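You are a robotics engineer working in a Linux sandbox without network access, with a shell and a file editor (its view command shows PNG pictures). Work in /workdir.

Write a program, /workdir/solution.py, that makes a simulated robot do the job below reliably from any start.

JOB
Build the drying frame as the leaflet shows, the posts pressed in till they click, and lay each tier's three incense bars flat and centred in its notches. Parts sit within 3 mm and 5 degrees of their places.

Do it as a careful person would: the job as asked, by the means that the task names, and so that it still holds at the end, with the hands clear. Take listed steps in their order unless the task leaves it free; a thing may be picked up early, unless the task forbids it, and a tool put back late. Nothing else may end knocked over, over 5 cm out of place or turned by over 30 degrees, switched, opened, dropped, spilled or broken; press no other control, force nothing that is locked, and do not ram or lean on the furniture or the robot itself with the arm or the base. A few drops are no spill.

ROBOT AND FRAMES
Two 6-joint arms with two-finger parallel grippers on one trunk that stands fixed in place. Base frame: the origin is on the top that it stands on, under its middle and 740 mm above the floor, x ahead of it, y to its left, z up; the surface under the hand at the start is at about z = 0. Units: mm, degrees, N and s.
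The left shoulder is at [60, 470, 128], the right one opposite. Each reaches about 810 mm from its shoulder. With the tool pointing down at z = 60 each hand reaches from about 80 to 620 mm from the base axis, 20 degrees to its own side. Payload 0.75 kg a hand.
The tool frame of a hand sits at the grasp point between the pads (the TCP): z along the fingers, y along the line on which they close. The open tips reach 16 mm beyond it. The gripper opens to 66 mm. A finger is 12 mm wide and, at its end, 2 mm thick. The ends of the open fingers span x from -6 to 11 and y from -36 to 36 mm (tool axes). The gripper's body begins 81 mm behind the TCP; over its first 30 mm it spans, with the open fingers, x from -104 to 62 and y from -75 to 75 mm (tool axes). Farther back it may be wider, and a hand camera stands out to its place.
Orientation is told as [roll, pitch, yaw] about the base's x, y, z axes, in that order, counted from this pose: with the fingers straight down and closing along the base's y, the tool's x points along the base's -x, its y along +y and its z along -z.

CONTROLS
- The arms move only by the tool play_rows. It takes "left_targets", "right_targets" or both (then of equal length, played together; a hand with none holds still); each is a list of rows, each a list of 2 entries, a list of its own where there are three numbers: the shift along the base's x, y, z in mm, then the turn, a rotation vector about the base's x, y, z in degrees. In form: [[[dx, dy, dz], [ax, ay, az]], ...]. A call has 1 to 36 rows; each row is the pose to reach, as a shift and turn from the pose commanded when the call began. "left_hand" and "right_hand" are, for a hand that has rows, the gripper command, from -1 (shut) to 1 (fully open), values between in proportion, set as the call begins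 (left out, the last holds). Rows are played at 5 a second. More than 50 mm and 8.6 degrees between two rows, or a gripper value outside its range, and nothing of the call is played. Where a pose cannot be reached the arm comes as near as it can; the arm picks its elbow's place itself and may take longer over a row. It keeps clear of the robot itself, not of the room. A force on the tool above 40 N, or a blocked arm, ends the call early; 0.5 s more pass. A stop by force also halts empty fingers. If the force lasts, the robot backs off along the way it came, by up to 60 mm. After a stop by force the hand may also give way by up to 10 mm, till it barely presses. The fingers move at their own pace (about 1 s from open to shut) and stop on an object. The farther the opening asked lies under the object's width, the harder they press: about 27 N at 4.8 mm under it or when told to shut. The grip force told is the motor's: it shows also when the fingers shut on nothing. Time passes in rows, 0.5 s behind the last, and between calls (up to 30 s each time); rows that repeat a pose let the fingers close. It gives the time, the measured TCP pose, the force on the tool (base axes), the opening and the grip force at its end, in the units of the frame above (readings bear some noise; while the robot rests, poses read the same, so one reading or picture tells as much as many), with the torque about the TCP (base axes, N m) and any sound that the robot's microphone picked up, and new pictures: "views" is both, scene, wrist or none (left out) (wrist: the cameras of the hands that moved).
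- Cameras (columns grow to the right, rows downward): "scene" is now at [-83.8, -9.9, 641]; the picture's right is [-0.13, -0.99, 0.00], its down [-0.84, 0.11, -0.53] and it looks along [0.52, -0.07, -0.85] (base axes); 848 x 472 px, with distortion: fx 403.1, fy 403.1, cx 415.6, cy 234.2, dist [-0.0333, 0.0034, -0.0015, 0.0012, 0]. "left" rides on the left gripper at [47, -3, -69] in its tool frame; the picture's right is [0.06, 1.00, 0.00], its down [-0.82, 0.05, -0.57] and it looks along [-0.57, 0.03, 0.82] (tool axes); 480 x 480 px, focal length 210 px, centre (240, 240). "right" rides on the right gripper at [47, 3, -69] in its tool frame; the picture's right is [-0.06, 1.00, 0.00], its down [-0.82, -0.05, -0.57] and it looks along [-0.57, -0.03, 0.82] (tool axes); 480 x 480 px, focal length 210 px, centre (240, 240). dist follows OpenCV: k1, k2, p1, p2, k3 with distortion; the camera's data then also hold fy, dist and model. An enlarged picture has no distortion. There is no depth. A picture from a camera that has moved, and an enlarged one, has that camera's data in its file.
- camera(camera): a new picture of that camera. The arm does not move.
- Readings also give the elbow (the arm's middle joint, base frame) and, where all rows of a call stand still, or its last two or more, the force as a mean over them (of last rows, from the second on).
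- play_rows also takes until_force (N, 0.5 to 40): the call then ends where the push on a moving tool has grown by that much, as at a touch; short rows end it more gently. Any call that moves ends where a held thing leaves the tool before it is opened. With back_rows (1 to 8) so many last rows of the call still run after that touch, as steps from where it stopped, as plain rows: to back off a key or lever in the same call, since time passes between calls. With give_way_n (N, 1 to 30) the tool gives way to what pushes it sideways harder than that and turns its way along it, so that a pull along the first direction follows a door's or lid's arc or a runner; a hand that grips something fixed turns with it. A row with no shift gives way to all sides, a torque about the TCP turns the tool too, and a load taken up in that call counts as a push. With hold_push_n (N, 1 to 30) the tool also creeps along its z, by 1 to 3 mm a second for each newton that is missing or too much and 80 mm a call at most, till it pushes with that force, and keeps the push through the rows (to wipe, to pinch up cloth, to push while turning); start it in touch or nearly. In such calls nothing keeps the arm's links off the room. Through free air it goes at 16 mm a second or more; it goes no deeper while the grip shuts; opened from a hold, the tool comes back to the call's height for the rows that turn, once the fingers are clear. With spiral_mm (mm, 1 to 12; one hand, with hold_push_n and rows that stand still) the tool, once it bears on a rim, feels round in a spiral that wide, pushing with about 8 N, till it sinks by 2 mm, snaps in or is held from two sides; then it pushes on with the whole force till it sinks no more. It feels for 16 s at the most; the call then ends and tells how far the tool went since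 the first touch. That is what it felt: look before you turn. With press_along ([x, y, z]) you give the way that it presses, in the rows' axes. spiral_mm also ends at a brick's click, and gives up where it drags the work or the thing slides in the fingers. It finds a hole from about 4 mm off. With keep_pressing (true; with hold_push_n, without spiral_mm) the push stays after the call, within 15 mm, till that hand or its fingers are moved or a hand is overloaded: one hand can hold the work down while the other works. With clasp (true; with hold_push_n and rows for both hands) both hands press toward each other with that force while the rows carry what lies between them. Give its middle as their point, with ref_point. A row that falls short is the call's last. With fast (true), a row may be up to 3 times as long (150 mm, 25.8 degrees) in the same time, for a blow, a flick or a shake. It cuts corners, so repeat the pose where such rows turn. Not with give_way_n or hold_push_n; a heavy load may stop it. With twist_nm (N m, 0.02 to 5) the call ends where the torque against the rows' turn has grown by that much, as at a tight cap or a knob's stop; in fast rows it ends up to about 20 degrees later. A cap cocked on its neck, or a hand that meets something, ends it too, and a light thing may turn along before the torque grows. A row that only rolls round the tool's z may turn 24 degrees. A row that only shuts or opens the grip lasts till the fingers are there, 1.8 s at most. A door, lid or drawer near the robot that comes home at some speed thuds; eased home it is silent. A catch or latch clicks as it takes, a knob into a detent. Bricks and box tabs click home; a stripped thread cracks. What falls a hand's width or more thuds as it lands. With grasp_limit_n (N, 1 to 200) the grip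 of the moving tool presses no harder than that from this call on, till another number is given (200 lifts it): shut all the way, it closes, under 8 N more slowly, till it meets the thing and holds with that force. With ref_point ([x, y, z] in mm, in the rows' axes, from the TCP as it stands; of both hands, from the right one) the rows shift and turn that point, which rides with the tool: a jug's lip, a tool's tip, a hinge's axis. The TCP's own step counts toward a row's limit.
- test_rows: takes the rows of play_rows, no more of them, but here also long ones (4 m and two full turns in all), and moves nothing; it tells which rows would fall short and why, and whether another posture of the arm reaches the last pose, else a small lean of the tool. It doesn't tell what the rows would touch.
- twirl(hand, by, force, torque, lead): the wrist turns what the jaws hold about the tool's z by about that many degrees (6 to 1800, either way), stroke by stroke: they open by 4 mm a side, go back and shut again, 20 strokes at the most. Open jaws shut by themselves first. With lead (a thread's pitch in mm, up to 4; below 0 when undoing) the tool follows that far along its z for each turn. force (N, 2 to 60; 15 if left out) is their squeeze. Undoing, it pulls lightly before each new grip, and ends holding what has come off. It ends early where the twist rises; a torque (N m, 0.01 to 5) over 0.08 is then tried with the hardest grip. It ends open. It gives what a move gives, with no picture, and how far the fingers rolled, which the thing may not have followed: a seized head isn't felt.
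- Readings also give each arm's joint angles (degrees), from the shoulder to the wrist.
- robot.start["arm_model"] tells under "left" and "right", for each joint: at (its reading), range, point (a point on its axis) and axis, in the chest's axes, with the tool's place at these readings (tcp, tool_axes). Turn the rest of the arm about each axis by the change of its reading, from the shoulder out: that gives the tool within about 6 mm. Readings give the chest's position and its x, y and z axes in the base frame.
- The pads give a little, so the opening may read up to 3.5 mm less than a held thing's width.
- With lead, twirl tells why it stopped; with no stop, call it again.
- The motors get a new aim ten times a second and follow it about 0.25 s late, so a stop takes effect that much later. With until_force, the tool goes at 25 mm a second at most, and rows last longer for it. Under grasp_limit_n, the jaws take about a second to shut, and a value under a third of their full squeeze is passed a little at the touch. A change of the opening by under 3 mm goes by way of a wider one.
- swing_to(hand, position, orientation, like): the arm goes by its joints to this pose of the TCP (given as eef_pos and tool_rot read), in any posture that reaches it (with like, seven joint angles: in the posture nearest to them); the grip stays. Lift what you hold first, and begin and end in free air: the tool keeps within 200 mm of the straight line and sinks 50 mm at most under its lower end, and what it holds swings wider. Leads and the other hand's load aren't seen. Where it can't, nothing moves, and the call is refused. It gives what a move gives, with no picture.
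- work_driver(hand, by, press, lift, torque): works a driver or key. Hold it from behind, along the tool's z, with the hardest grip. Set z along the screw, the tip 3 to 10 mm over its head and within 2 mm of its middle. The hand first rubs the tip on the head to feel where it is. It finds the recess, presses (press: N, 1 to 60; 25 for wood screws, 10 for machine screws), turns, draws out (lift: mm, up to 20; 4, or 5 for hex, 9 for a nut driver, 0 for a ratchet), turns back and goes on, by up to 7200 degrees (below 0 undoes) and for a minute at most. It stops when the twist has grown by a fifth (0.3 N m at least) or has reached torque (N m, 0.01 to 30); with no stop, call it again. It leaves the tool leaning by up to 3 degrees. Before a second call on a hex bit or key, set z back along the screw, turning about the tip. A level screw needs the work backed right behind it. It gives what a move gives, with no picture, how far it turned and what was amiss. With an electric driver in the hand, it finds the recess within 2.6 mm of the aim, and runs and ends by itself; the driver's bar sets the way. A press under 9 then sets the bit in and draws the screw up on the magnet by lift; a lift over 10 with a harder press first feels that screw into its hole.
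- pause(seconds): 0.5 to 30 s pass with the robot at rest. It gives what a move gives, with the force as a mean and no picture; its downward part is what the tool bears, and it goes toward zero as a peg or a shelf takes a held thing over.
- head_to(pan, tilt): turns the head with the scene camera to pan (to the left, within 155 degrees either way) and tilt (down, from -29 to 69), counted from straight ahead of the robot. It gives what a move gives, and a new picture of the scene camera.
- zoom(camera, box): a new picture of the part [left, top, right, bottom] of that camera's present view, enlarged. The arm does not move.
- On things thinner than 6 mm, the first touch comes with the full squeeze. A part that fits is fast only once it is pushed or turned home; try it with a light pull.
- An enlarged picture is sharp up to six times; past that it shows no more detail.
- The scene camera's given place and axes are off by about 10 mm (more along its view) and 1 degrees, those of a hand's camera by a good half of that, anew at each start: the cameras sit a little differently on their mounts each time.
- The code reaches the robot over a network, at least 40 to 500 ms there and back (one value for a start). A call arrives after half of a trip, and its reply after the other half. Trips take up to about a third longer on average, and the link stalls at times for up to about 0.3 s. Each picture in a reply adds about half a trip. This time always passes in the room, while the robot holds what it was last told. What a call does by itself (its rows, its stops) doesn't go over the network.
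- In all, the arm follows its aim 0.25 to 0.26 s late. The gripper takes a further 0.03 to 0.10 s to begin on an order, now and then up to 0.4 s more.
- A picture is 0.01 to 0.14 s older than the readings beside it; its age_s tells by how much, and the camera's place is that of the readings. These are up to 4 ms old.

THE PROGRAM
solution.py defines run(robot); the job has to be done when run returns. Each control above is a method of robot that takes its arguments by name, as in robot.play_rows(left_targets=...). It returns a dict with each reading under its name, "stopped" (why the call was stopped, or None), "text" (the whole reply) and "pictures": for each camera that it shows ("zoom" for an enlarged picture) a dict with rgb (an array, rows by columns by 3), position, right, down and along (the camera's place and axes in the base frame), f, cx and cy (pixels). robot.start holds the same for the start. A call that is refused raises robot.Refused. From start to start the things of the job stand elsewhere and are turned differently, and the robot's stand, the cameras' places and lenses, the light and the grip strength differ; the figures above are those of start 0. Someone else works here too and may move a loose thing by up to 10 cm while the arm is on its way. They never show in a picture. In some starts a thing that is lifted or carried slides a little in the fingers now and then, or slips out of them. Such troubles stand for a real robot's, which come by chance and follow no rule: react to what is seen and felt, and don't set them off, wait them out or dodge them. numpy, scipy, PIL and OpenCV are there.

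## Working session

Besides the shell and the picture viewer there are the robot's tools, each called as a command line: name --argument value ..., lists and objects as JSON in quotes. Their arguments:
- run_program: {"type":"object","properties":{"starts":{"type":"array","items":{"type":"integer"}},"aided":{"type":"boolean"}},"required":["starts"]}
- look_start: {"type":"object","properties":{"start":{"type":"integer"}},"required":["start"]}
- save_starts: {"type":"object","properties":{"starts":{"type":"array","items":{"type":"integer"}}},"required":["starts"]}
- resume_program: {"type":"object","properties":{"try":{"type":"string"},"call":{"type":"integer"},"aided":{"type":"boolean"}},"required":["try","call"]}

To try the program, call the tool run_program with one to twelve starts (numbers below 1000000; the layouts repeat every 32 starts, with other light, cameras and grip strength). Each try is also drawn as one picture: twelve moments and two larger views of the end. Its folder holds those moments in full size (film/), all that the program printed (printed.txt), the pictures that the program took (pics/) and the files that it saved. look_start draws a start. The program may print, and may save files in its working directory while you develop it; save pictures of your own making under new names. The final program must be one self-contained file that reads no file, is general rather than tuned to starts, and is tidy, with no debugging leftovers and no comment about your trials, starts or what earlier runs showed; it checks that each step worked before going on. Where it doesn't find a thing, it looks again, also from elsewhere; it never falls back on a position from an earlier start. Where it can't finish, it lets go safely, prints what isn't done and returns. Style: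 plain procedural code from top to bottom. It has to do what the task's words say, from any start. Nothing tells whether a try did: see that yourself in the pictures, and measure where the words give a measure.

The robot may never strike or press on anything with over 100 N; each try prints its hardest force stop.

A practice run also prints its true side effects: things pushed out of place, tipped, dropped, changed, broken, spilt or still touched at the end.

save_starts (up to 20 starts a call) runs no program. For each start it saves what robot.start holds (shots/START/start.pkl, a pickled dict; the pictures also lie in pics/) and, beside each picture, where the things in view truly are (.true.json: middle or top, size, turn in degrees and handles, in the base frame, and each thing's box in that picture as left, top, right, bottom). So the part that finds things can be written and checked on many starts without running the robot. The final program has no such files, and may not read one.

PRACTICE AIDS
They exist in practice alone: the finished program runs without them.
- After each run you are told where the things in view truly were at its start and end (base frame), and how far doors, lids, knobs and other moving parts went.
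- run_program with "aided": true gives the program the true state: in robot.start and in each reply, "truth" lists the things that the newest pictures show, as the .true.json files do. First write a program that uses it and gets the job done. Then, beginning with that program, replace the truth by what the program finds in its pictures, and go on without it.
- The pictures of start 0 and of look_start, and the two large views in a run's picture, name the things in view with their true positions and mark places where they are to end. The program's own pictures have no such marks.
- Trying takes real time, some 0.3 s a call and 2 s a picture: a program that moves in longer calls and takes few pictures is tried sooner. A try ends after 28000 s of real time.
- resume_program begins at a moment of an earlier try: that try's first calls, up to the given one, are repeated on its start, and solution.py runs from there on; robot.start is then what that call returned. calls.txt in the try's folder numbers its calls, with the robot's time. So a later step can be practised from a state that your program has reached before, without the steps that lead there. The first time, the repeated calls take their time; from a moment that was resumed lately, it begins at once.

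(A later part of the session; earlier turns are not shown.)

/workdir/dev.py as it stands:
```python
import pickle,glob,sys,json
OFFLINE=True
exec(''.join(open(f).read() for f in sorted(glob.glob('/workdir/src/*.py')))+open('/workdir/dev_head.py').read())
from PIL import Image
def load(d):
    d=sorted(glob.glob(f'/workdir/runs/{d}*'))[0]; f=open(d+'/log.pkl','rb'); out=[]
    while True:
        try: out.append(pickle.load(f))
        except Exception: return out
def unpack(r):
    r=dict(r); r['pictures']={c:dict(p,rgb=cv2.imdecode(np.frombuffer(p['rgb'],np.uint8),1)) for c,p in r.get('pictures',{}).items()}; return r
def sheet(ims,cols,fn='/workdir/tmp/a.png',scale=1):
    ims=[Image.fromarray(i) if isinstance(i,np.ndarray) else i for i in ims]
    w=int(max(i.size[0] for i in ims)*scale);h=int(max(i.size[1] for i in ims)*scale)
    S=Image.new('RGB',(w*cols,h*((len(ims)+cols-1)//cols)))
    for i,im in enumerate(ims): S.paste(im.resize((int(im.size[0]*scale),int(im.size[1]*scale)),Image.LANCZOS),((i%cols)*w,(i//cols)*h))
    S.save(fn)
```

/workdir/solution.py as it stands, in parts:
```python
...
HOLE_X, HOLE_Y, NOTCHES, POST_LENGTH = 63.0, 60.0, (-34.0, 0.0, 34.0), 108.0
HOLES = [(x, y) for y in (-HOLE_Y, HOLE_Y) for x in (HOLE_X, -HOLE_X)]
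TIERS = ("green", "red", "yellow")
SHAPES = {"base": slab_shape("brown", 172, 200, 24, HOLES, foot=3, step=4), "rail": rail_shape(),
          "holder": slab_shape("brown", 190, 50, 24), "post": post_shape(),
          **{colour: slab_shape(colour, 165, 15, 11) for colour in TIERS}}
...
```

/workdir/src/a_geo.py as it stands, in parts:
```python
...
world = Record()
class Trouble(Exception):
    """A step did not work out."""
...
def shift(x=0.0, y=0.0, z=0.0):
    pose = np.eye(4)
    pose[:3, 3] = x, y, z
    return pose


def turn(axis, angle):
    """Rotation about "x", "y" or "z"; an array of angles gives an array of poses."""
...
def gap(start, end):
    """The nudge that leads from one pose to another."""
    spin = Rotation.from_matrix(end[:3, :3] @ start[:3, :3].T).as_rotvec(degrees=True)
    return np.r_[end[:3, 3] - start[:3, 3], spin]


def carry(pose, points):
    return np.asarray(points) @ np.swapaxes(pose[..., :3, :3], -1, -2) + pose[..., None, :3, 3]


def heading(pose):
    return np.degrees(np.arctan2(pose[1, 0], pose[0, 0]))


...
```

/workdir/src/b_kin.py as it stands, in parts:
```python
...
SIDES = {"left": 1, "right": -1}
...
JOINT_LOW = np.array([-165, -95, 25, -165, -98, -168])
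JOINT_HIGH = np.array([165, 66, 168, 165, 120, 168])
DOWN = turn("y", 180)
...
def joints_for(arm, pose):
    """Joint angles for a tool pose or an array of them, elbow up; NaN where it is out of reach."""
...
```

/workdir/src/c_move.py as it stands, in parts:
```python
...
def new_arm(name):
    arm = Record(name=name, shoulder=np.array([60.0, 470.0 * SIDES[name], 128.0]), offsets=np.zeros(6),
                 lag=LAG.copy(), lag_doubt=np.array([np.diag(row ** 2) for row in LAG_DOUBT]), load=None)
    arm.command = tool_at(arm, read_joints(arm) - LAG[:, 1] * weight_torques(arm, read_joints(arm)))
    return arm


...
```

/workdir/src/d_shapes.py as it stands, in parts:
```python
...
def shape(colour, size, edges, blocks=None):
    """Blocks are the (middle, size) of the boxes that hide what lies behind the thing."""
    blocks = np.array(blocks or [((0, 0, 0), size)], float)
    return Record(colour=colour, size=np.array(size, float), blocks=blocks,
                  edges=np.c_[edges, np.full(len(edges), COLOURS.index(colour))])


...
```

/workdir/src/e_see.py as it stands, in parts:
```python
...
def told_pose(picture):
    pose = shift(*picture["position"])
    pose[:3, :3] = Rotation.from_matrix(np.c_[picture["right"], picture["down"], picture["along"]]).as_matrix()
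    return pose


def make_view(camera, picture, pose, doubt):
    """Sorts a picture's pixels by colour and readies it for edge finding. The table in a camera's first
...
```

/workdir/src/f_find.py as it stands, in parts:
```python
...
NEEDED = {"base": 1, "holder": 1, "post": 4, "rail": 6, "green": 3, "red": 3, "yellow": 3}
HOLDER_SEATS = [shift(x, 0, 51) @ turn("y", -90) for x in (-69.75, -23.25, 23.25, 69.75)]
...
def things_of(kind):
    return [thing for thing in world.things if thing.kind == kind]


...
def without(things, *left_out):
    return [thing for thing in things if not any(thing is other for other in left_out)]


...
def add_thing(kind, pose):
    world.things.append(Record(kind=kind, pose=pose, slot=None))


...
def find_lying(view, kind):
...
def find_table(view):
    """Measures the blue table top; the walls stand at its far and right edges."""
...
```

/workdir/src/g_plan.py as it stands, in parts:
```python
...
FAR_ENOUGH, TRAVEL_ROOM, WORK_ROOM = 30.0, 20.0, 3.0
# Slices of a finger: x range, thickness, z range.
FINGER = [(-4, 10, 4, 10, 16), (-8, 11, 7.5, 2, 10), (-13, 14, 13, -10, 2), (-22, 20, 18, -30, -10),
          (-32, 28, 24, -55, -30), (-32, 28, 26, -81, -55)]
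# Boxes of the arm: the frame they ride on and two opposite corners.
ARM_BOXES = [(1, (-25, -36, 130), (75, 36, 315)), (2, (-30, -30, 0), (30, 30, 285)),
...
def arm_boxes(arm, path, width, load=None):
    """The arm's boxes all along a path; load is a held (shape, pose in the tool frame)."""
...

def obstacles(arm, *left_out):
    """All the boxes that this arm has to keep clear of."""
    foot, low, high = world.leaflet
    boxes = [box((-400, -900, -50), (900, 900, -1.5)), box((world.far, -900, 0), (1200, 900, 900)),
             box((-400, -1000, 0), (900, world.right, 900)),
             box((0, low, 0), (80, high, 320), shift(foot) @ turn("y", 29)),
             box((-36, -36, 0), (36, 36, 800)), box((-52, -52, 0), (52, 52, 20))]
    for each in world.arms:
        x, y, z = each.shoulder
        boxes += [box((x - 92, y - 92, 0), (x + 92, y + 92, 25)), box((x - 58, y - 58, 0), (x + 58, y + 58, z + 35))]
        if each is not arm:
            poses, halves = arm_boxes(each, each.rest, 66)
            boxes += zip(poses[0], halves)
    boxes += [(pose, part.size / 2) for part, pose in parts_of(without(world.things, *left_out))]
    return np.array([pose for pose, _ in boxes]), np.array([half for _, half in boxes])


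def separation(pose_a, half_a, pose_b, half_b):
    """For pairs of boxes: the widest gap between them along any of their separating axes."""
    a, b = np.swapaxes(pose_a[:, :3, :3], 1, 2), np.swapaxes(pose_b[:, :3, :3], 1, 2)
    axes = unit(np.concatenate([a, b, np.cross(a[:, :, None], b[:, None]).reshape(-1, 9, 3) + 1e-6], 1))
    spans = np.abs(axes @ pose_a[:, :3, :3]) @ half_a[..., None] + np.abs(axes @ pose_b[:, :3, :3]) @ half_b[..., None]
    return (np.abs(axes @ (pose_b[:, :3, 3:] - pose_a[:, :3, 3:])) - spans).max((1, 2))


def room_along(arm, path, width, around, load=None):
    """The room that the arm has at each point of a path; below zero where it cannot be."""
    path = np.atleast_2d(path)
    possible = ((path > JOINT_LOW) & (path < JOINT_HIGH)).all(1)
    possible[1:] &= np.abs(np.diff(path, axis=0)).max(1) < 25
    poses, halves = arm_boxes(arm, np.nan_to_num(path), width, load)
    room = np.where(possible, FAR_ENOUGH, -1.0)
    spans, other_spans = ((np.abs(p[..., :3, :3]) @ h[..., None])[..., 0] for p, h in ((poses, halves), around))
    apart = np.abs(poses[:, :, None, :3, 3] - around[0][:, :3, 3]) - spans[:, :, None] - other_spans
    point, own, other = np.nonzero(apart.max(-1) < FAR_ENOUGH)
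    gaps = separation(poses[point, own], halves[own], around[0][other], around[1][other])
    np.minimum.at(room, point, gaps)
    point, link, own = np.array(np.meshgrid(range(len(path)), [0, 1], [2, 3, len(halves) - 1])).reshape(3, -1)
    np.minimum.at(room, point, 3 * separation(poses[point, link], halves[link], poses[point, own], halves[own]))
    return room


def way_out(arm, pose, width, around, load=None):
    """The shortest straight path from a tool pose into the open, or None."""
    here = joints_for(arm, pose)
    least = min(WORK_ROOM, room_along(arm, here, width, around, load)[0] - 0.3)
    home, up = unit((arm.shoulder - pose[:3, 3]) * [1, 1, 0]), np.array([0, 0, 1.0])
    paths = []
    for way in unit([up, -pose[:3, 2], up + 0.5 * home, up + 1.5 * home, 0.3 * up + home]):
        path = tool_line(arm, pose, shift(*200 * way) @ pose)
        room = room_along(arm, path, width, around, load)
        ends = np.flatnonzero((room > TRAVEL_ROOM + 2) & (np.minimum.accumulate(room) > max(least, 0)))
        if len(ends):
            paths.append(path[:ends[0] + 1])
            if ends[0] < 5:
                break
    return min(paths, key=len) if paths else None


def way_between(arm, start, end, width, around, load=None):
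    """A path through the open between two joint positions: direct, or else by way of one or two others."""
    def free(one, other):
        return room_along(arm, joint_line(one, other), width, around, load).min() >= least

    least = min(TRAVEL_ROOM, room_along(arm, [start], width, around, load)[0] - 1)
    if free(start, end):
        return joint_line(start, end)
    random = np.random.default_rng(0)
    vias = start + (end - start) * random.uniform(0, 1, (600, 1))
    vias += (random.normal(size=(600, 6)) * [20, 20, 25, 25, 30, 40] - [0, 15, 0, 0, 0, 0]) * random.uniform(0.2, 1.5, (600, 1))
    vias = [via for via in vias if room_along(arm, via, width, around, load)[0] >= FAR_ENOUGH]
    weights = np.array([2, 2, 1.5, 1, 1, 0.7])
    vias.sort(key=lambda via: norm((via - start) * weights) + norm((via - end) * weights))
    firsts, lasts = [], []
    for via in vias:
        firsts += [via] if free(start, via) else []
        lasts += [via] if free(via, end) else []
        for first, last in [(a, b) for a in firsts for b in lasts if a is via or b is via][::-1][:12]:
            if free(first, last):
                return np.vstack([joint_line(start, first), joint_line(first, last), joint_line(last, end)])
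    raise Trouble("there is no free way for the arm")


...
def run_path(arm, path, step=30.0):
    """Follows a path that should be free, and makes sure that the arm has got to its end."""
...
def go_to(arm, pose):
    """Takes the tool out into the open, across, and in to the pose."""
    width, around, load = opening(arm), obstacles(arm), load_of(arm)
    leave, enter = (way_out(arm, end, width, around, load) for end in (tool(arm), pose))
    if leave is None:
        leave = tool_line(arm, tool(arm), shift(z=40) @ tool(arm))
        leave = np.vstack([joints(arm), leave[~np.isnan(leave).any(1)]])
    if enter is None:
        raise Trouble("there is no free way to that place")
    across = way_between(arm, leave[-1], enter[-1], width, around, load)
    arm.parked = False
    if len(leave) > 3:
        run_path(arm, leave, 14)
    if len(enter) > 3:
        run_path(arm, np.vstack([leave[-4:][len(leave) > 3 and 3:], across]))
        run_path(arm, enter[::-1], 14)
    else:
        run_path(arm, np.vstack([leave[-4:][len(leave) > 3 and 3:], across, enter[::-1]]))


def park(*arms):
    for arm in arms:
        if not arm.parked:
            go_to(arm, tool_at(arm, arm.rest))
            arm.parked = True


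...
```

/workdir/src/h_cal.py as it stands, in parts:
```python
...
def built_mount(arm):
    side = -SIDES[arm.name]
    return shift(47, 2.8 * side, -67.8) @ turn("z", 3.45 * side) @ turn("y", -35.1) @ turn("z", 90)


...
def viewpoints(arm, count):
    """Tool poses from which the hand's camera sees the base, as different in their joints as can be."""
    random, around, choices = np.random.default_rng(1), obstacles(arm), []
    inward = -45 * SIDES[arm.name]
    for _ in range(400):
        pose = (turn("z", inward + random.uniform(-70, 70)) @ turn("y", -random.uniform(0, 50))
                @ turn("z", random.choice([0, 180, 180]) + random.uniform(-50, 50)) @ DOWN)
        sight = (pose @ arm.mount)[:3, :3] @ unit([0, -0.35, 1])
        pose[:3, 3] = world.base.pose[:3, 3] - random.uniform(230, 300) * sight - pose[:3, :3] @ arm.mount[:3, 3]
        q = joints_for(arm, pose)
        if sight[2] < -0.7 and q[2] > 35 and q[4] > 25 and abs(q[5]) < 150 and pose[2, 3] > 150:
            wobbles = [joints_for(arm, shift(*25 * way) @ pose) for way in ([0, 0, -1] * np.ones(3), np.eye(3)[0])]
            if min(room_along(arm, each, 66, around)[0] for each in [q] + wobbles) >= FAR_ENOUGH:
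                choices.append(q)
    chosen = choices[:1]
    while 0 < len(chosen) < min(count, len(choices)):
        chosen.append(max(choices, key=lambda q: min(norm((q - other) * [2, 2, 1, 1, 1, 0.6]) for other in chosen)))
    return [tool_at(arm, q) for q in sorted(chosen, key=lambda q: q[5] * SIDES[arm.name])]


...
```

```bash
cd /workdir && python3 - <<'E'
import re
p='src/g_plan.py'; s=open(p).read()
a=s.index('def room_along'); b=s.index('def way_out')
s=s[:a]+'''def room_at(arm, postures, width, around, load=None):
    """The room that the arm has in each of these postures; below zero where it cannot be."""
    postures = np.atleast_2d(postures)
    possible = ((postures > JOINT_LOW) & (postures < JOINT_HIGH)).all(1)
    rooms = np.full(len(postures), -1.0)
    if not possible.any():
        return rooms
    poses, halves = arm_boxes(arm, postures[possible], width, load)
    room = np.full(len(poses), FAR_ENOUGH)
    spans, other_spans = ((np.abs(p[..., :3, :3]) @ h[..., None])[..., 0] for p, h in ((poses, halves), around))
    apart = np.abs(poses[:, :, None, :3, 3] - around[0][:, :3, 3]) - spans[:, :, None] - other_spans
    point, own, other = np.nonzero(apart.max(-1) < FAR_ENOUGH)
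    np.minimum.at(room, point, separation(poses[point, own], halves[own], around[0][other], around[1][other]))
    point, link, own = np.array(np.meshgrid(range(len(poses)), [0, 1], [2, 3, len(halves) - 1])).reshape(3, -1)
    np.minimum.at(room, point, 3 * separation(poses[point, link], halves[link], poses[point, own], halves[own]))
    rooms[possible] = room
    return rooms


def room_along(arm, path, width, around, load=None):
    """The room at each point of a path; there is none where the joints would have to jump."""
    smooth = np.r_[True, np.abs(np.diff(path, axis=0)).max(1) < 25]
    return np.where(smooth, room_at(arm, path, width, around, load), -1.0)


'''+s[b:]
s=s.replace("room_along(arm, here, width, around, load)[0]","room_at(arm, here, width, around, load)[0]")
s=s.replace("room_along(arm, [start], width, around, load)[0]","room_at(arm, start, width, around, load)[0]")
s=s.replace("vias = [via for via in vias if room_along(arm, via, width, around, load)[0] >= FAR_ENOUGH]","vias = list(vias[room_at(arm, vias, width, around, load) >= FAR_ENOUGH])")
s=s.replace("without(world.things, *left_out))]","without(world.things, arm.load, *left_out))]")
a=s.index('    arm.parked = False\n    if len(leave)'); b=s.index('def park')
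s=s[:a]+'''    arm.parked = False
    if len(leave) > 3:
        run_path(arm, leave, 14)
    else:
        across = np.vstack([leave, across])
    if len(enter) > 3:
        run_path(arm, across)
        run_path(arm, enter[::-1], 14)
    else:
        run_path(arm, np.vstack([across, enter[::-1]]))


'''+s[b:]
open(p,'w').write(s)
p='src/h_cal.py'; s=open(p).read()
s=s.replace("if min(room_along(arm, each, 66, around)[0] for each in [q] + wobbles) >= FAR_ENOUGH:","if room_at(arm, [q] + wobbles, 66, around).min() >= FAR_ENOUGH:")
open(p,'w').write(s)
E
cat > src/i_grip.py <<'E'
# ---------------------------------------------------------------- choosing how to hold a part

PAD = np.array([3.5, 0.0, 12.0])
TIP_CORNERS = np.array([[-4.0, 0, 16], [10, 0, 16]])
POST_DEPTH, HOVER = 18.0, 45.0
STANDING = turn("y", -90)


def slots_of(kind, tier=0):
    """The places of a tier's parts, in the frame of the base."""
    if kind == "post":
        return [shift(x, y, 12 - POST_DEPTH + POST_LENGTH / 2) @ STANDING for x, y in HOLES]
    if kind == "rail":
        return [shift(0, y, 26 + 28 * tier) for y in (-HOLE_Y, HOLE_Y)]
    return [shift(x, 0, 32.5 + 28 * tier) @ turn("z", 90) for x in NOTCHES]


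def entry_height(kind, slot):
    """How far above its place a part begins to engage."""
    if kind == "rail":
        return 12 - POST_DEPTH + POST_LENGTH - (slot[2, 3] - 14)
    return POST_DEPTH if kind == "post" else 13.0


def twins(kind):
    """The turns that leave a part looking the same."""
    return turn("x", np.arange(0, 360, 15)) if kind == "post" else turn("z", np.array([0, 180]))


def grips_for(kind):
    """Ways to hold a part: the tool's poses in the part's frame, and how awkward each is."""
    grips, costs = [], []
    for lean in np.arange(-75, 76, 7.5):
        hand = turn("y", lean) @ DOWN @ shift(*-PAD)
        if kind == "post":
            choices = [(shift(along) @ inv(STANDING), cost) for along, cost in ((40, 0), (25, 0.5))]
        elif abs(lean) <= 45:
            rise = (4 if kind == "rail" else 2) - SHAPES[kind].size[2] / 2 - carry(hand, TIP_CORNERS)[:, 2].min()
            places = (-17, 17) if kind == "rail" else (-28, -14, 0, 14, 28)
            choices = [(shift(along, 0, rise), (along / 35) ** 2) for along in places]
        else:
            continue
        grips += [place @ hand for place, _ in choices]
        costs += [cost + (lean / 35) ** 2 for _, cost in choices]
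    return np.array(grips), np.array(costs)


def awkwardness(arm, poses, heights, width, around):
    """The cost of working at each tool pose and at these heights above it; infinite where it can't be done."""
    cost, poses = np.zeros(poses.shape[:-2]).ravel(), poses.reshape(-1, 4, 4)
    for height in heights:
        left = np.flatnonzero(np.isfinite(cost))
        q = joints_for(arm, shift(z=height) @ poses[left])
        room = room_at(arm, q, width, around)
        limits = np.minimum(q - JOINT_LOW, JOINT_HIGH - q)
        strain = (np.c_[(12 - limits) / 6, (45 - q[:, 2]) / 12, (35 - q[:, 4]) / 10].clip(0) ** 2).sum(1)
        strain += ((11 - room).clip(0) / 3) ** 2 * (height > 0)
        fits = (room > 2.5) & (q[:, 4] > 12) & (limits > 3).all(1)
        cost[left] = np.where(fits, np.maximum(cost[left], strain), np.inf)
    sight = (poses @ arm.mount)[:, :3, 2]
    return cost + (1 + sight[:, 2]) * 2


def pick_costs(arm, thing, grips):
    """For each grip: its cost at the thing, with the best twin pose and opening for it."""
    poses = thing.pose @ twins(thing.kind)
    widths = SHAPES[thing.kind].size[1] + np.array([24, 16, 10])
    costs = np.array([awkwardness(arm, poses[:, None] @ grips, (0, 6, 20, HOVER), width, obstacles(arm))
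                      for width in widths]).reshape(-1, len(grips))
    best = costs.argmin(0)
    return costs.min(0), poses[best % len(poses)], widths[best // len(poses)]


def place_costs(arm, thing, slot, grips):
    """For each grip: its cost at the slot, with the best twin of that slot."""
    slots = slot @ twins(thing.kind)
    top = entry_height(thing.kind, slot) + 15
    costs = awkwardness(arm, world.base.pose @ slots[:, None] @ grips, (0, 6, top / 2, top, top + 25),
                        SHAPES[thing.kind].size[1] + 8, obstacles(arm, thing)).reshape(-1, len(grips))
    return costs.min(0), slots[costs.argmin(0)]


def direct_plans(things, slots):
    """The best way for each arm to take each of the things to each of the slots, the easiest first."""
    grips, costs = grips_for(things[0].kind)
    plans = []
    for arm in world.arms:
        picks = [(thing, *pick_costs(arm, thing, grips)) for thing in things]
        for slot in slots if any(np.isfinite(pick[1]).any() for pick in picks) else []:
            place_cost, twin_slots = place_costs(arm, things[0], slot, grips)
            for thing, pick_cost, poses, widths in picks:
                total = costs + pick_cost + place_cost
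                i = total.argmin()
                plans.append(Record(cost=total[i], arm=arm, thing=thing, pose=poses[i], grip=grips[i],
                                    width=widths[i], slot=twin_slots[i]))
    return sorted([plan for plan in plans if np.isfinite(plan.cost)], key=lambda plan: plan.cost)


E
cat > t24.py <<'E'
exec(open('dev.py').read())
import time
KN={'base':'base','rail':'rail','pine':'green','rose':'red','sandal':'yellow','holder':'holder','post':'post'}
def truth_world(s):
    world.reading=pickle.load(open(f'shots/{s}/start.pkl','rb')); world.things=[]; world.balance={}; world.scene_error=np.eye(4)
    world.arms=[new_arm(n) for n in SIDES]
    for arm in world.arms:
        arm.mount=built_mount(arm); arm.rest=joints_for(arm, shift(290, 400 * SIDES[arm.name], 275) @ DOWN)
    seen=[]
    for f in glob.glob(f'shots/{s}/pics/*.true.json'):
        for x in json.load(open(f))['things']:
            if (x['name'],x['centre']) in seen: continue
            seen.append((x['name'],x['centre']))
            k=[b for n,b in KN.items() if n in x['name']]
            if not k: print('??',x); continue
            k=k[0]; P=shift(*x['centre'][:2],SHAPES[k].size[2]/2)@turn('z',x['yaw']+(90 if k=='base' else 0))
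            if k=='post': P=shift(*x['centre'])@STANDING
            add_thing(k,P)
    world.base=things_of('base')[0]; world.base.pose=shift(*world.base.pose[:3, 3]) @ turn("z", (heading(world.base.pose) + 90) % 180 - 90)
    p=world.reading['pictures']['scene']; v=make_view('scene',p,told_pose(p),np.zeros(6)); find_table(v)
    world.far=max(world.far,world.base.pose[0,3]+320); world.leaflet=(world.base.pose[0,3]+115,world.base.pose[1,3]-220,world.base.pose[1,3]+220); world.right=-600
    return v
if __name__=='__main__':
  for s in range(20):
    v=truth_world(s); print(s,{k:len(things_of(k)) for k in NEEDED})
E
python3 t24.py | head -30
```

```text
0 {'base': 1, 'holder': 0, 'post': 0, 'rail': 6, 'green': 3, 'red': 3, 'yellow': 3}
1 {'base': 1, 'holder': 0, 'post': 0, 'rail': 6, 'green': 3, 'red': 3, 'yellow': 3}
2 {'base': 1, 'holder': 0, 'post': 0, 'rail': 6, 'green': 3, 'red': 3, 'yellow': 3}
3 {'base': 1, 'holder': 0, 'post': 0, 'rail': 6, 'green': 3, 'red': 3, 'yellow': 3}
4 {'base': 1, 'holder': 0, 'post': 0, 'rail': 6, 'green': 3, 'red': 3, 'yellow': 3}
5 {'base': 1, 'holder': 0, 'post': 0, 'rail': 6, 'green': 3, 'red': 3, 'yellow': 3}
6 {'base': 1, 'holder': 0, 'post': 0, 'rail': 6, 'green': 3, 'red': 3, 'yellow': 3}
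7 {'base': 1, 'holder': 0, 'post': 0, 'rail': 6, 'green': 3, 'red': 3, 'yellow': 3}
8 {'base': 1, 'holder': 0, 'post': 0, 'rail': 6, 'green': 3, 'red': 3, 'yellow': 3}
9 {'base': 1, 'holder': 0, 'post': 0, 'rail': 6, 'green': 3, 'red': 3, 'yellow': 3}
10 {'base': 1, 'holder': 0, 'post': 0, 'rail': 6, 'green': 3, 'red': 3, 'yellow': 3}
11 {'base': 1, 'holder': 0, 'post': 0, 'rail': 6, 'green': 3, 'red': 3, 'yellow': 3}
12 {'base': 1, 'holder': 0, 'post': 0, 'rail': 6, 'green': 3, 'red': 3, 'yellow': 3}
13 {'base': 1, 'holder': 0, 'post': 0, 'rail': 6, 'green': 3, 'red': 3, 'yellow': 3}
14 {'base': 1, 'holder': 0, 'post': 0, 'rail': 6, 'green': 3, 'red': 3, 'yellow': 3}
15 {'base': 1, 'holder': 0, 'post': 0, 'rail': 6, 'green': 3, 'red': 3, 'yellow': 3}
16 {'base': 1, 'holder': 0, 'post': 0, 'rail': 6, 'green': 3, 'red': 3, 'yellow': 3}
17 {'base': 1, 'holder': 0, 'post': 0, 'rail': 6, 'green': 3, 'red': 3, 'yellow': 3}
18 {'base': 1, 'holder': 0, 'post': 0, 'rail': 6, 'green': 3, 'red': 3, 'yellow': 3}
19 {'base': 1, 'holder': 0, 'post': 0, 'rail': 6, 'green': 3, 'red': 3, 'yellow': 3}
```

```bash
cd /workdir && python3 - <<'E'
s=open('t24.py').read()
s=s[:s.index("if __name__")].replace("    return v\n","""    global dbg
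    d=dbg; dbg=lambda *a:None; find_lying(v,'holder'); dbg=d
    for h in things_of('holder'):
        for seat in HOLDER_SEATS: add_thing('post',h.pose@seat)
    return v
""")
s+='''
def lean_of(T): return round(np.degrees(np.arccos(-T[2,2])))
if __name__=='__main__':
  for s in map(int,sys.argv[1:]):
    v=truth_world(s); t=time.time(); out=[]
    for kind,tier in [('post',0)]+[(k,t_) for t_,c in enumerate(TIERS) for k in ('rail',c)]:
        slots=slots_of(kind,tier); out.append('|')
        while slots:
            things=[x for x in things_of(kind) if x.slot is None]
            if not things: break
            plans=direct_plans(things,slots[:1] if kind=='post' else slots)
            if plans:
                p=plans[0]; th,sl=p.thing,p.slot; out.append(f'{p.arm.name[0].upper()}{p.cost:.0f}/{lean_of(p.pose@p.grip)}')
            else: th,sl=things[0],slots[0]; out.append('XX')
            th.slot=sl; th.pose=world.base.pose@sl; slots=[x for x in slots if norm(x[:3,3]-sl[:3,3])>1]
    print(s,world.base.pose[:2,3],' '.join(out),f'{time.time()-t:.0f}s',flush=True)
'''
open('t24.py','w').write(s)
E
(python3 t24.py 0 1 2 3 4 5 6 7 8 9 > tmp/p1.txt 2>&1 &); python3 t24.py 10 11 12 13 14 15 16 17 18 19 > tmp/p2.txt 2>&1; sleep 5; cat tmp/p1.txt tmp/p2.txt
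```

```text
0 [423. -32.] | | R1/15 L1/15 | L1/15 R1/23 L3/15 | L1/15 R2/0 | R1/15 R1/23 R2/8 | L1/15 R1/15 | R1/15 R6/8 R4/15 9s
1 [421. -43.] | L2/45 L1/37 L1/23 L0/15 | R2/8 XX | R1/15 L3/15 XX | L6/23 XX | R1/15 R3/8 R10/15 | R1/15 XX | R1/15 R1/23 R2/8 29s
2 [408. -14.] | L2/45 L1/23 L1/23 L0/15 | R1/8 L1/0 | L1/15 L2/8 XX | L1/15 R1/15 | R1/15 R2/8 R3/15 | R1/15 L1/15 | R1/15 R1/23 R2/8 40s
3 [421. -38.] | L2/45 L1/30 L1/30 L0/15 | R2/0 L4/8 | L1/23 L3/15 XX | XX L1/23 | R1/15 R2/8 R3/0 | XX R4/37 | R1/15 R1/15 R2/8 31s
4 [416. -33.] | R0/15 R0/15 L1/23 L0/15 | R1/8 L4/8 | L1/23 L3/15 XX | R1/15 R5/23 | R1/15 R7/8 XX | XX L1/15 | R1/15 R1/23 R2/8 47s
5 [420. -52.] | L2/52 L1/37 L1/23 L0/15 | R1/8 XX | R1/15 L6/15 XX | R1/15 L1/30 | R1/15 R3/8 XX | L1/30 R5/8 | R1/15 R1/23 R2/8 38s
6 [420. -48.] | L3/52 L1/37 L1/23 L0/15 | R1/8 XX | L1/23 R3/0 XX | R1/15 R1/30 | R1/8 R3/8 R3/15 | L1/30 XX | R1/8 R2/15 R2/8 25s
7 [379. -57.] | | R1/15 R2/23 | L1/15 L1/23 L3/8 | L1/15 R6/45 | R1/15 R1/15 R3/8 | L1/15 R6/8 | R1/15 R1/15 R2/8 12s
8 [411. -45.] | L2/52 L1/30 L1/23 L0/15 | R1/0 L6/8 | R1/23 L3/15 XX | R4/8 R2/30 | R1/8 R2/8 R3/8 | XX L1/15 | R1/15 R1/15 R2/8 28s
10 [407. -24.] | | L1/15 R1/15 | L1/15 L4/8 L4/15 | L1/15 R2/15 | R1/8 R1/15 R3/8 | L1/15 R1/15 | R1/15 R2/15 R2/8 11s
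11 [428. -35.] | L2/52 L1/30 L1/30 L0/15 | R1/0 XX | L1/23 L4/15 XX | L1/23 R2/8 | R1/15 R2/8 XX | R1/15 L5/15 | R1/15 R1/23 R2/8 31s
12 [403. -34.] | L2/45 L1/30 L1/23 L0/15 | R1/8 L3/8 | R1/15 L2/8 XX | L1/23 R2/8 | R1/15 R2/8 R6/8 | R1/15 XX | R1/8 R4/8 R2/8 35s
13 [432. -72.] | L4/60 L1/37 L1/30 L0/15 | R1/0 XX | L2/30 XX XX | R1/15 R1/23 | R1/15 R2/8 R7/15 | L1/30 XX | R1/15 R1/15 R2/8 34s
14 [409. -76.] | | R1/15 R1/15 | R1/15 L1/37 XX | L4/23 R4/8 | R1/8 R4/8 R2/8 | L1/30 XX | R1/15 R1/15 R2/8 22s
15 [362. -10.] | L1/37 L1/23 L0/15 L0/15 | R1/8 L1/8 | L1/15 L2/8 L2/8 | R1/15 L1/15 | R1/15 L4/0 R7/15 | R1/15 L4/8 | R1/15 R1/15 R2/8 39s
16 [320. -50.] | L1/37 L1/23 L0/15 L0/15 | R1/8 R1/8 | L1/15 L2/8 L3/8 | L1/15 R4/8 | R1/15 R2/8 R2/8 | L5/8 XX | R1/15 R1/8 R2/8 33s
17 [379.   2.] | L1/30 L1/23 L0/15 L0/15 | L1/8 R2/0 | L1/15 L2/8 L2/8 | R1/15 L1/8 | R1/15 L2/8 L3/8 | L1/8 R4/8 | R1/15 R1/23 R2/8 26s
18 [413. -27.] | | L1/15 R1/15 | L1/15 R1/23 L3/8 | R1/15 L1/15 | R1/15 R1/23 R2/8 | R1/15 XX | R1/15 R1/23 R2/8 14s
19 [257.  -2.] | L1/23 L0/15 L0/15 L0/15 | R1/0 L1/0 | L1/8 L3/8 L2/8 | R1/15 R1/23 | L1/15 L3/0 XX | L1/15 XX | R1/15 R1/15 R2/8 27s
```

```bash
cd /workdir && python3 - <<'E'
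p='src/i_grip.py'; s=open(p).read()
s=s[:s.index('def pick_costs')]+'''def table_costs(arm, thing, pose, grips, widths):
    """For each grip: its cost at a part in this pose, with the best twin pose and opening for it."""
    poses, here = pose @ twins(thing.kind), Record(kind=thing.kind, pose=pose)
    widths, around = SHAPES[thing.kind].size[1] + np.array(widths), obstacles(arm, thing, extra=[here])
    costs = np.array([awkwardness(arm, poses[:, None] @ grips, (0, 6, 20, HOVER), width, around)
                      for width in widths]).reshape(-1, len(grips))
    best = costs.argmin(0)
    return Record(cost=costs.min(0), pose=poses[best % len(poses)], width=widths[best // len(poses)])


def slot_costs(arm, thing, slot, grips):
    """For each grip: its cost at the slot, with the best twin of that slot."""
    slots, top = slot @ twins(thing.kind), entry_height(thing.kind, slot) + 15
    costs = awkwardness(arm, world.base.pose @ slots[:, None] @ grips, (0, 6, top / 2, top, top + 25),
                        SHAPES[thing.kind].size[1] + 8, obstacles(arm, thing)).reshape(-1, len(grips))
    return Record(cost=costs.min(0), pose=slots[costs.argmin(0)], in_frame=True)


def best_plan(arm, thing, source, target):
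    grips, costs = grips_for(thing.kind)
    total = costs + source.cost + target.cost
    i = total.argmin()
    return Record(cost=total[i], arm=arm, thing=thing, pose=source.pose[i], grip=grips[i], width=source.width[i],
                  goal=target.pose[i], in_frame=hasattr(target, "in_frame"))


def cheapest(plans):
    return min(plans, key=lambda plan: plan.cost)


def free_spots(thing):
    """Places on the open table between the arms where a part can be laid, the roomiest and nearest first."""
    size = SHAPES[thing.kind].size
    spots = np.array([shift(x, y, size[2] / 2) @ turn("z", angle) for x in range(110, 480, 25)
                      for y in range(-300, 301, 25) for angle in range(0, 180, 30)])
    poses, halves = obstacles(world.arms[0], thing)
    room = np.min([separation(spots, np.tile(size / 2, (len(spots), 1)), np.tile(pose, (len(spots), 1, 1)),
                              np.tile(half, (len(spots), 1))) for pose, half in zip(poses[1:], halves[1:])], 0)
    cost = norm((spots[:, :2, 3] - [180, 0]) * [0.6, 1], axis=1) / 30 - room.clip(0, 40) / 6
    chosen = []
    for i in np.argsort(cost):
        if room[i] > 14 and len(chosen) < 40 and all(np.abs(gap(spots[i], other)).max() > 26 for other in chosen):
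            chosen.append(spots[i])
    return chosen


def plan_move(things, slots):
    """How to take one of the things to one of the slots, or else to a spot from where it can get there."""
    grips, _ = grips_for(things[0].kind)
    sources = [(arm, thing, table_costs(arm, thing, thing.pose, grips, (24, 16, 10)))
               for arm in world.arms for thing in things]
    targets = [(arm, slot_costs(arm, things[0], slot, grips)) for arm in world.arms for slot in slots]
    best = cheapest([best_plan(arm, thing, source, target)
                     for arm, thing, source in sources for placer, target in targets if placer is arm])
    sources = [each for each in sources if np.isfinite(each[2].cost).any()]
    for number, spot in enumerate(free_spots(things[0]) if sources and best.cost > 12 else []):
        stops = {arm.name: table_costs(arm, things[0], spot, grips, (16,)) for arm in world.arms}
        relay = cheapest([best_plan(arm, thing, source, stops[arm.name]) for arm, thing, source in sources])
        relay.cost += 8 + min(best_plan(arm, relay.thing, stops[arm.name], target).cost for arm, target in targets)
        best = cheapest([best, relay])
        if best.cost < 12 + number:
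            break
    if not np.isfinite(best.cost):
        raise Trouble(f"no way to bring a {things[0].kind} to its place")
    return best


'''
open(p,'w').write(s)
p='src/g_plan.py'; s=open(p).read()
s=s.replace("def obstacles(arm, *left_out):","def obstacles(arm, *left_out, extra=()):").replace("without(world.things, arm.load, *left_out))]","without(world.things, arm.load, *left_out) + list(extra))]")
open(p,'w').write(s)
s=open('t24.py').read()
a=s.index("            plans=direct_plans"); b=s.index("            th.slot=sl")
s=s[:a]+'''            try:
                p=plan_move(things,slots[:1] if kind=='post' else slots); th,sl=p.thing,p.goal; out.append(f'{p.arm.name[0].upper()}{p.cost:.0f}/{lean_of(p.pose@p.grip)}')
                if not p.in_frame: out[-1]+='>'; th.pose=sl; continue
            except Trouble:
                th,sl=things[0],slots[0]; g,_=grips_for(kind)
                out.append('XX'+str([[f'{table_costs(a,x,x.pose,g,(24,16,10)).cost.min():.0f}' for a in world.arms] for x in things])+str([[f'{slot_costs(a,th,x,g).cost.min():.0f}' for a in world.arms] for x in slots])+str([(x.pose[:2,3].tolist(),round(heading(x.pose))) for x in things]))
'''+s[b:]
open('t24.py','w').write(s)
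E
(python3 t24.py 0 1 2 3 4 5 6 7 8  > tmp/p1.txt 2>&1 &); python3 t24.py 10 11 12 13 14 15 16 17 18 19 > tmp/p2.txt 2>&1; sleep 5; cat tmp/p1.txt tmp/p2.txt
```

```text
0 [423. -32.] | | R1/15 L1/15 | L1/15 R1/23 L3/15 | L1/15 R2/0 | R1/15 R1/23 R2/8 | L1/15 R1/15 | R1/15 R6/8 R4/15 9s
1 [421. -43.] | L2/45 L1/37 L1/23 L0/15 | R2/8 XX[['inf', 'inf'], ['inf', 'inf'], ['inf', 'inf'], ['inf', 'inf'], ['inf', 'inf']][['inf', 'inf']][([429.0, 104.0], -4), ([379.0, -194.0], -2), ([423.0, 150.0], -2), ([433.0, -236.0], -1), ([412.0, 200.0], -3)] | R1/15 L3/15 L13/15> R2/8 | L6/23 XX[['inf', 'inf'], ['inf', 'inf'], ['inf', 'inf']][['inf', '0']][([379.0, -194.0], -2), ([433.0, -236.0], -1), ([412.0, 200.0], -3)] | R1/15 R3/8 R10/15 | R1/15 XX[['inf', 'inf']][['0', '0']][([412.0, 200.0], -3)] | R1/15 R1/23 R2/8 27s
2 [408. -14.] | L2/45 L1/23 L1/23 L0/15 | R1/8 L1/0 | L1/15 L2/8 L14/15> R3/15 | L1/15 R1/15 | R1/15 R2/8 R3/15 | R1/15 L1/15 | R1/15 R1/23 R2/8 49s
3 [421. -38.] | L2/45 L1/30 L1/30 L0/15 | R2/0 L4/8 | L1/23 L3/15 L13/15> R2/8 | XX[['inf', 'inf'], ['inf', 'inf'], ['inf', 'inf'], ['inf', 'inf']][['inf', '0'], ['0', '2']][([387.0, 107.0], -1), ([411.0, 148.0], 0), ([410.0, -242.0], 0), ([457.0, -284.0], -2)] L1/23 | R1/15 R2/8 R3/0 | XX[['inf', 'inf'], ['inf', 'inf']][['inf', '0'], ['0', '1']][([410.0, -242.0], 0), ([457.0, -284.0], -2)] R4/37 | R1/15 R1/15 R2/8 47s
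4 [416. -33.] | R0/15 R0/15 L1/23 L0/15 | R1/8 L4/8 | L1/23 L3/15 L13/15> R2/8 | R1/15 R5/23 | R1/15 R7/8 XX[['inf', 'inf']][['inf', '2']][([276.0, -32.0], -90)] | XX[['inf', 'inf'], ['inf', 'inf']][['inf', '0'], ['0', '0']][([419.0, 108.0], 0), ([410.0, 152.0], 0)] L1/15 | R1/15 R1/23 R2/8 45s
5 [420. -52.] | L2/52 L1/37 L1/23 L0/15 | R1/8 XX[['3', 'inf'], ['inf', '4'], ['1', 'inf'], ['0', 'inf'], ['inf', '0']][['inf', 'inf']][([428.0, 86.0], -5), ([379.0, -191.0], 1), ([389.0, 143.0], 1), ([396.0, 358.0], -176), ([295.0, -409.0], 155)] | R1/15 L6/15 L13/15> R2/8 | R1/15 L1/30 | R1/15 R3/8 L13/8> R2/8 | L1/30 R5/8 | R1/15 R1/23 R2/8 25s
6 [420. -48.] | L3/52 L1/37 L1/23 L0/15 | R1/8 XX[['0', 'inf'], ['0', 'inf'], ['inf', '0'], ['1', 'inf'], ['inf', '0']][['inf', 'inf']][([395.0, 143.0], -17), ([635.0, 306.0], 100), ([497.0, -344.0], -93), ([422.0, 242.0], 7), ([397.0, -327.0], 92)] | L1/23 R3/0 L13/15> R2/8 | R1/15 R1/30 | R1/8 R3/8 R3/15 | L1/30 L13/8> R1/15 | R1/8 R2/15 R2/8 25s
7 [379. -57.] | | R1/15 R2/23 | L1/15 L1/23 L3/8 | L1/15 R6/45 | R1/15 R1/15 R3/8 | L1/15 R6/8 | R1/15 R1/15 R2/8 8s
8 [411. -45.] | L2/52 L1/30 L1/23 L0/15 | R1/0 L6/8 | R1/23 L3/15 L13/15> R2/8 | R4/8 R2/30 | R1/8 R2/8 R3/8 | XX[['inf', 'inf'], ['inf', 'inf']][['inf', '0'], ['0', '0']][([421.0, 84.0], 0), ([415.0, 126.0], -2)] L1/15 | R1/15 R1/15 R2/8 21s
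10 [407. -24.] | | L1/15 R1/15 | L1/15 L4/8 L4/15 | L1/15 R2/15 | R1/8 R1/15 R3/8 | L1/15 R1/15 | R1/15 R2/15 R2/8 12s
11 [428. -35.] | L2/52 L1/30 L1/30 L0/15 | R1/0 XX[['4', 'inf'], ['inf', '1'], ['4', 'inf'], ['inf', '1'], ['0', 'inf']][['inf', 'inf']][([442.0, 109.0], -2), ([442.0, -196.0], 2), ([395.0, 159.0], -2), ([389.0, -251.0], -2), ([522.0, 353.0], 174)] | L1/23 L4/15 L13/15> R2/8 | L1/23 R2/8 | R1/15 R2/8 R14/15> R3/15 | R1/15 L5/15 | R1/15 R1/23 R2/8 41s
12 [403. -34.] | L2/45 L1/30 L1/23 L0/15 | R1/8 L3/8 | R1/15 L2/8 L13/15> R2/8 | L1/23 R2/8 | R1/15 R2/8 R6/8 | R1/15 XX[['inf', 'inf']][['0', '0']][([410.0, 204.0], 0)] | R1/8 R4/8 R2/8 43s
13 [432. -72.] | L4/60 L1/37 L1/30 L0/15 | R1/0 XX[['1', 'inf'], ['0', 'inf'], ['inf', '0'], ['inf', 'inf'], ['inf', '0']][['inf', 'inf']][([567.0, 273.0], -68), ([353.0, 148.0], 4), ([432.0, -222.0], -8), ([396.0, 209.0], 0), ([421.0, -297.0], 167)] | L2/30 L13/15> R2/8 L13/15> R2/8 | R1/15 R1/23 | R1/15 R2/8 R7/15 | L1/30 XX[['inf', 'inf']][['inf', '0']][([396.0, 209.0], 0)] | R1/15 R1/15 R2/8 53s
14 [409. -76.] | | R1/15 R1/15 | R1/15 L1/37 L13/15> R2/8 | L4/23 R4/8 | R1/8 R4/8 R2/8 | L1/30 XX[['inf', 'inf']][['inf', '0']][([406.0, 67.0], 0)] | R1/15 R1/15 R2/8 22s
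15 [362. -10.] | L1/37 L1/23 L0/15 L0/15 | R1/8 L1/8 | L1/15 L2/8 L2/8 | R1/15 L1/15 | R1/15 L4/0 R7/15 | R1/15 L4/8 | R1/15 R1/15 R2/8 22s
16 [320. -50.] | L1/37 L1/23 L0/15 L0/15 | R1/8 R1/8 | L1/15 L2/8 L3/8 | L1/15 R4/8 | R1/15 R2/8 R2/8 | L5/8 XX[['inf', 'inf']][['inf', '0']][([299.0, 217.0], 4)] | R1/15 R1/8 R2/8 21s
17 [379.   2.] | L1/30 L1/23 L0/15 L0/15 | L1/8 R2/0 | L1/15 L2/8 L2/8 | R1/15 L1/8 | R1/15 L2/8 L3/8 | L1/8 R4/8 | R1/15 R1/23 R2/8 20s
18 [413. -27.] | | L1/15 R1/15 | L1/15 R1/23 L3/8 | R1/15 L1/15 | R1/15 R1/23 R2/8 | R1/15 XX[['inf', 'inf']][['0', '0']][([639.0, 255.0], 58)] | R1/15 R1/23 R2/8 8s
19 [257.  -2.] | L1/23 L0/15 L0/15 L0/15 | R1/0 L1/0 | L1/8 L3/8 L2/8 | R1/15 R1/23 | L1/15 L3/0 L17/15> L2/8 | L1/15 XX[['inf', 'inf']][['0', '0']][([264.0, 133.0], -4)] | R1/15 R1/15 R2/8 23s
```

```bash
cd /workdir && python3 - <<'E'
p='src/g_plan.py'; s=open(p).read()
a=s.index("FINGER = "); b=s.index("# Boxes of the arm")
s=s[:a]+'''FINGER = [(-4, 10, 3.7, 10, 16), (-6, 11, 6, 5, 10), (-8, 12, 8.2, 0, 5), (-13, 14, 12.5, -10, 0),
          (-22, 20, 18, -30, -10), (-32, 28, 26, -81, -30)]
'''+s[b:]
open(p,'w').write(s)
p='src/i_grip.py'; s=open(p).read()
a=s.index("            rise = (4 if"); b=s.index("        else:\n            continue")
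s=s[:a]+'''            tips_down = -SHAPES[kind].size[2] / 2 - carry(hand, TIP_CORNERS)[:, 2].min()
            choices = [(shift(side * along, 0, tips_down + rise), cost)
                       for along, rise, cost in (RAIL_HOLDS if kind == "rail" else BAR_HOLDS) for side in (-1, 1)]
'''+s[b:]
s=s.replace("STANDING = turn(\"y\", -90)\n","""STANDING = turn("y", -90)
# Where to hold a lying part: how far from its middle, how high the finger tips are, and at what cost.
RAIL_HOLDS = [(17, 7, 0), (17, 14, 0.7), (50, 12, 3)]
BAR_HOLDS = [(4, 2, 0), (16, 2, 0.3), (28, 2, 1)]
""")
s=s.replace("(0, 6, top / 2, top, top + 25)","(0, 6, top / 2, top, top + 10)").replace("(24, 16, 10)","(24, 14, 8)")
open(p,'w').write(s)
E
sed -i 's/(24,16,10)/(24,14,8)/' t24.py
(python3 t24.py 1 3 4 5 6 8  > tmp/p1.txt 2>&1 &); python3 t24.py 11 12 13 14 16 18 19 > tmp/p2.txt 2>&1; sleep 10; cat tmp/p1.txt tmp/p2.txt
```

```text
1 [421. -43.] | L2/45 L1/37 L1/23 L0/15 | R1/8 R6/15 | R1/15 L3/15 L8/23 | R0/15 L6/15 | R1/15 R2/0 L4/30 | L1/23 L15/15> R0/15 | R1/15 R1/23 R2/8 25s
3 [421. -38.] | L2/45 L1/30 L1/30 L0/15 | R1/15 L2/15 | L1/23 L3/15 L13/0> R2/8 | R4/15 R4/37 | R1/15 R1/15 R4/0 | L7/15 L6/45 | R1/15 R1/15 R2/8 24s
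4 [416. -33.] | R0/15 R0/15 L1/23 L0/15 | R1/8 L3/15 | R1/15 L3/15 L6/30 | R0/15 R2/30 | R1/15 R6/15 XX[['inf', 'inf']][['2', '1']][([276.0, -32.0], -90)] | L5/15 L12/0> R0/15 | R1/15 R1/23 R2/8 30s
5 [420. -52.] | L2/52 L1/37 L1/23 L0/15 | R1/8 R3/15 | R1/15 L5/15 L13/15> R2/8 | L1/30 R3/8 | R1/15 R4/0 L10/30 | L2/23 L14/0> R0/15 | R1/15 R1/15 R2/0 27s
6 [420. -48.] | L2/45 L1/37 L1/23 L0/15 | R1/8 L3/15 | L1/23 L4/15 L8/30 | R0/15 L1/30 | R1/8 R2/15 R2/0 | R0/15 L2/23 | R1/15 R2/15 R2/0 26s
8 [411. -45.] | L2/45 L1/30 L1/23 L0/15 | R1/8 L4/15 | L1/23 L3/15 L12/15> R2/0 | R2/0 R1/30 | R1/15 R4/0 R4/8 | L7/15 L17/0> R0/15 | R1/15 R1/15 R2/0 28s
11 [428. -35.] | L2/45 L1/30 L1/30 L0/15 | R1/8 L3/15 | L1/23 L5/15 L14/15> R2/8 | R1/0 L3/23 | R1/15 R2/0 R5/23 | R0/15 L2/23 | R1/15 R1/23 R2/8 26s
12 [403. -34.] | L2/45 L1/30 L1/23 L0/15 | R1/8 L2/15 | R1/15 L2/8 L6/23 | L0/15 R2/8 | R2/8 R1/15 R6/0 | R0/15 L4/8 | R1/0 R2/15 R2/0 24s
13 [432. -72.] | L3/60 L1/37 L1/30 L0/15 | R1/8 R2/15 | L1/30 L6/30 L12/15> R2/0 | R0/15 L2/23 | R1/15 R2/0 R5/23 | L5/23 L14/0> R0/15 | R1/15 R1/15 R2/0 28s
14 [409. -76.] | | R0/15 R0/15 | R1/15 L1/37 L8/23 | R2/8 L2/23 | R1/15 R2/8 R2/0 | L1/23 R5/23 | R1/15 R1/15 R2/0 14s
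16 [320. -50.] | L1/37 L1/23 L0/15 L0/15 | R1/8 L1/8 | L1/15 L2/0 L4/15 | R0/15 R2/15 | R1/15 R1/15 R2/0 | L2/8 XX[['inf', 'inf']][['4', '0']][([299.0, 217.0], 4)] | R1/15 R1/15 R2/0 26s
18 [413. -27.] | | L0/15 R0/15 | L1/15 R1/23 L3/8 | L0/15 R0/15 | R1/15 R1/15 R2/0 | R0/15 XX[['inf', 'inf']][['0', '0']][([639.0, 255.0], 58)] | R1/15 R1/23 R2/8 12s
19 [257.  -2.] | L0/15 L0/15 L0/15 L0/15 | L1/8 R1/8 | L1/15 L3/8 L2/0 | R0/15 R1/23 | L1/15 L4/0 L16/15> R2/0 | L0/15 L14/0> L1/23 | R1/15 R1/15 R2/0 30s
```

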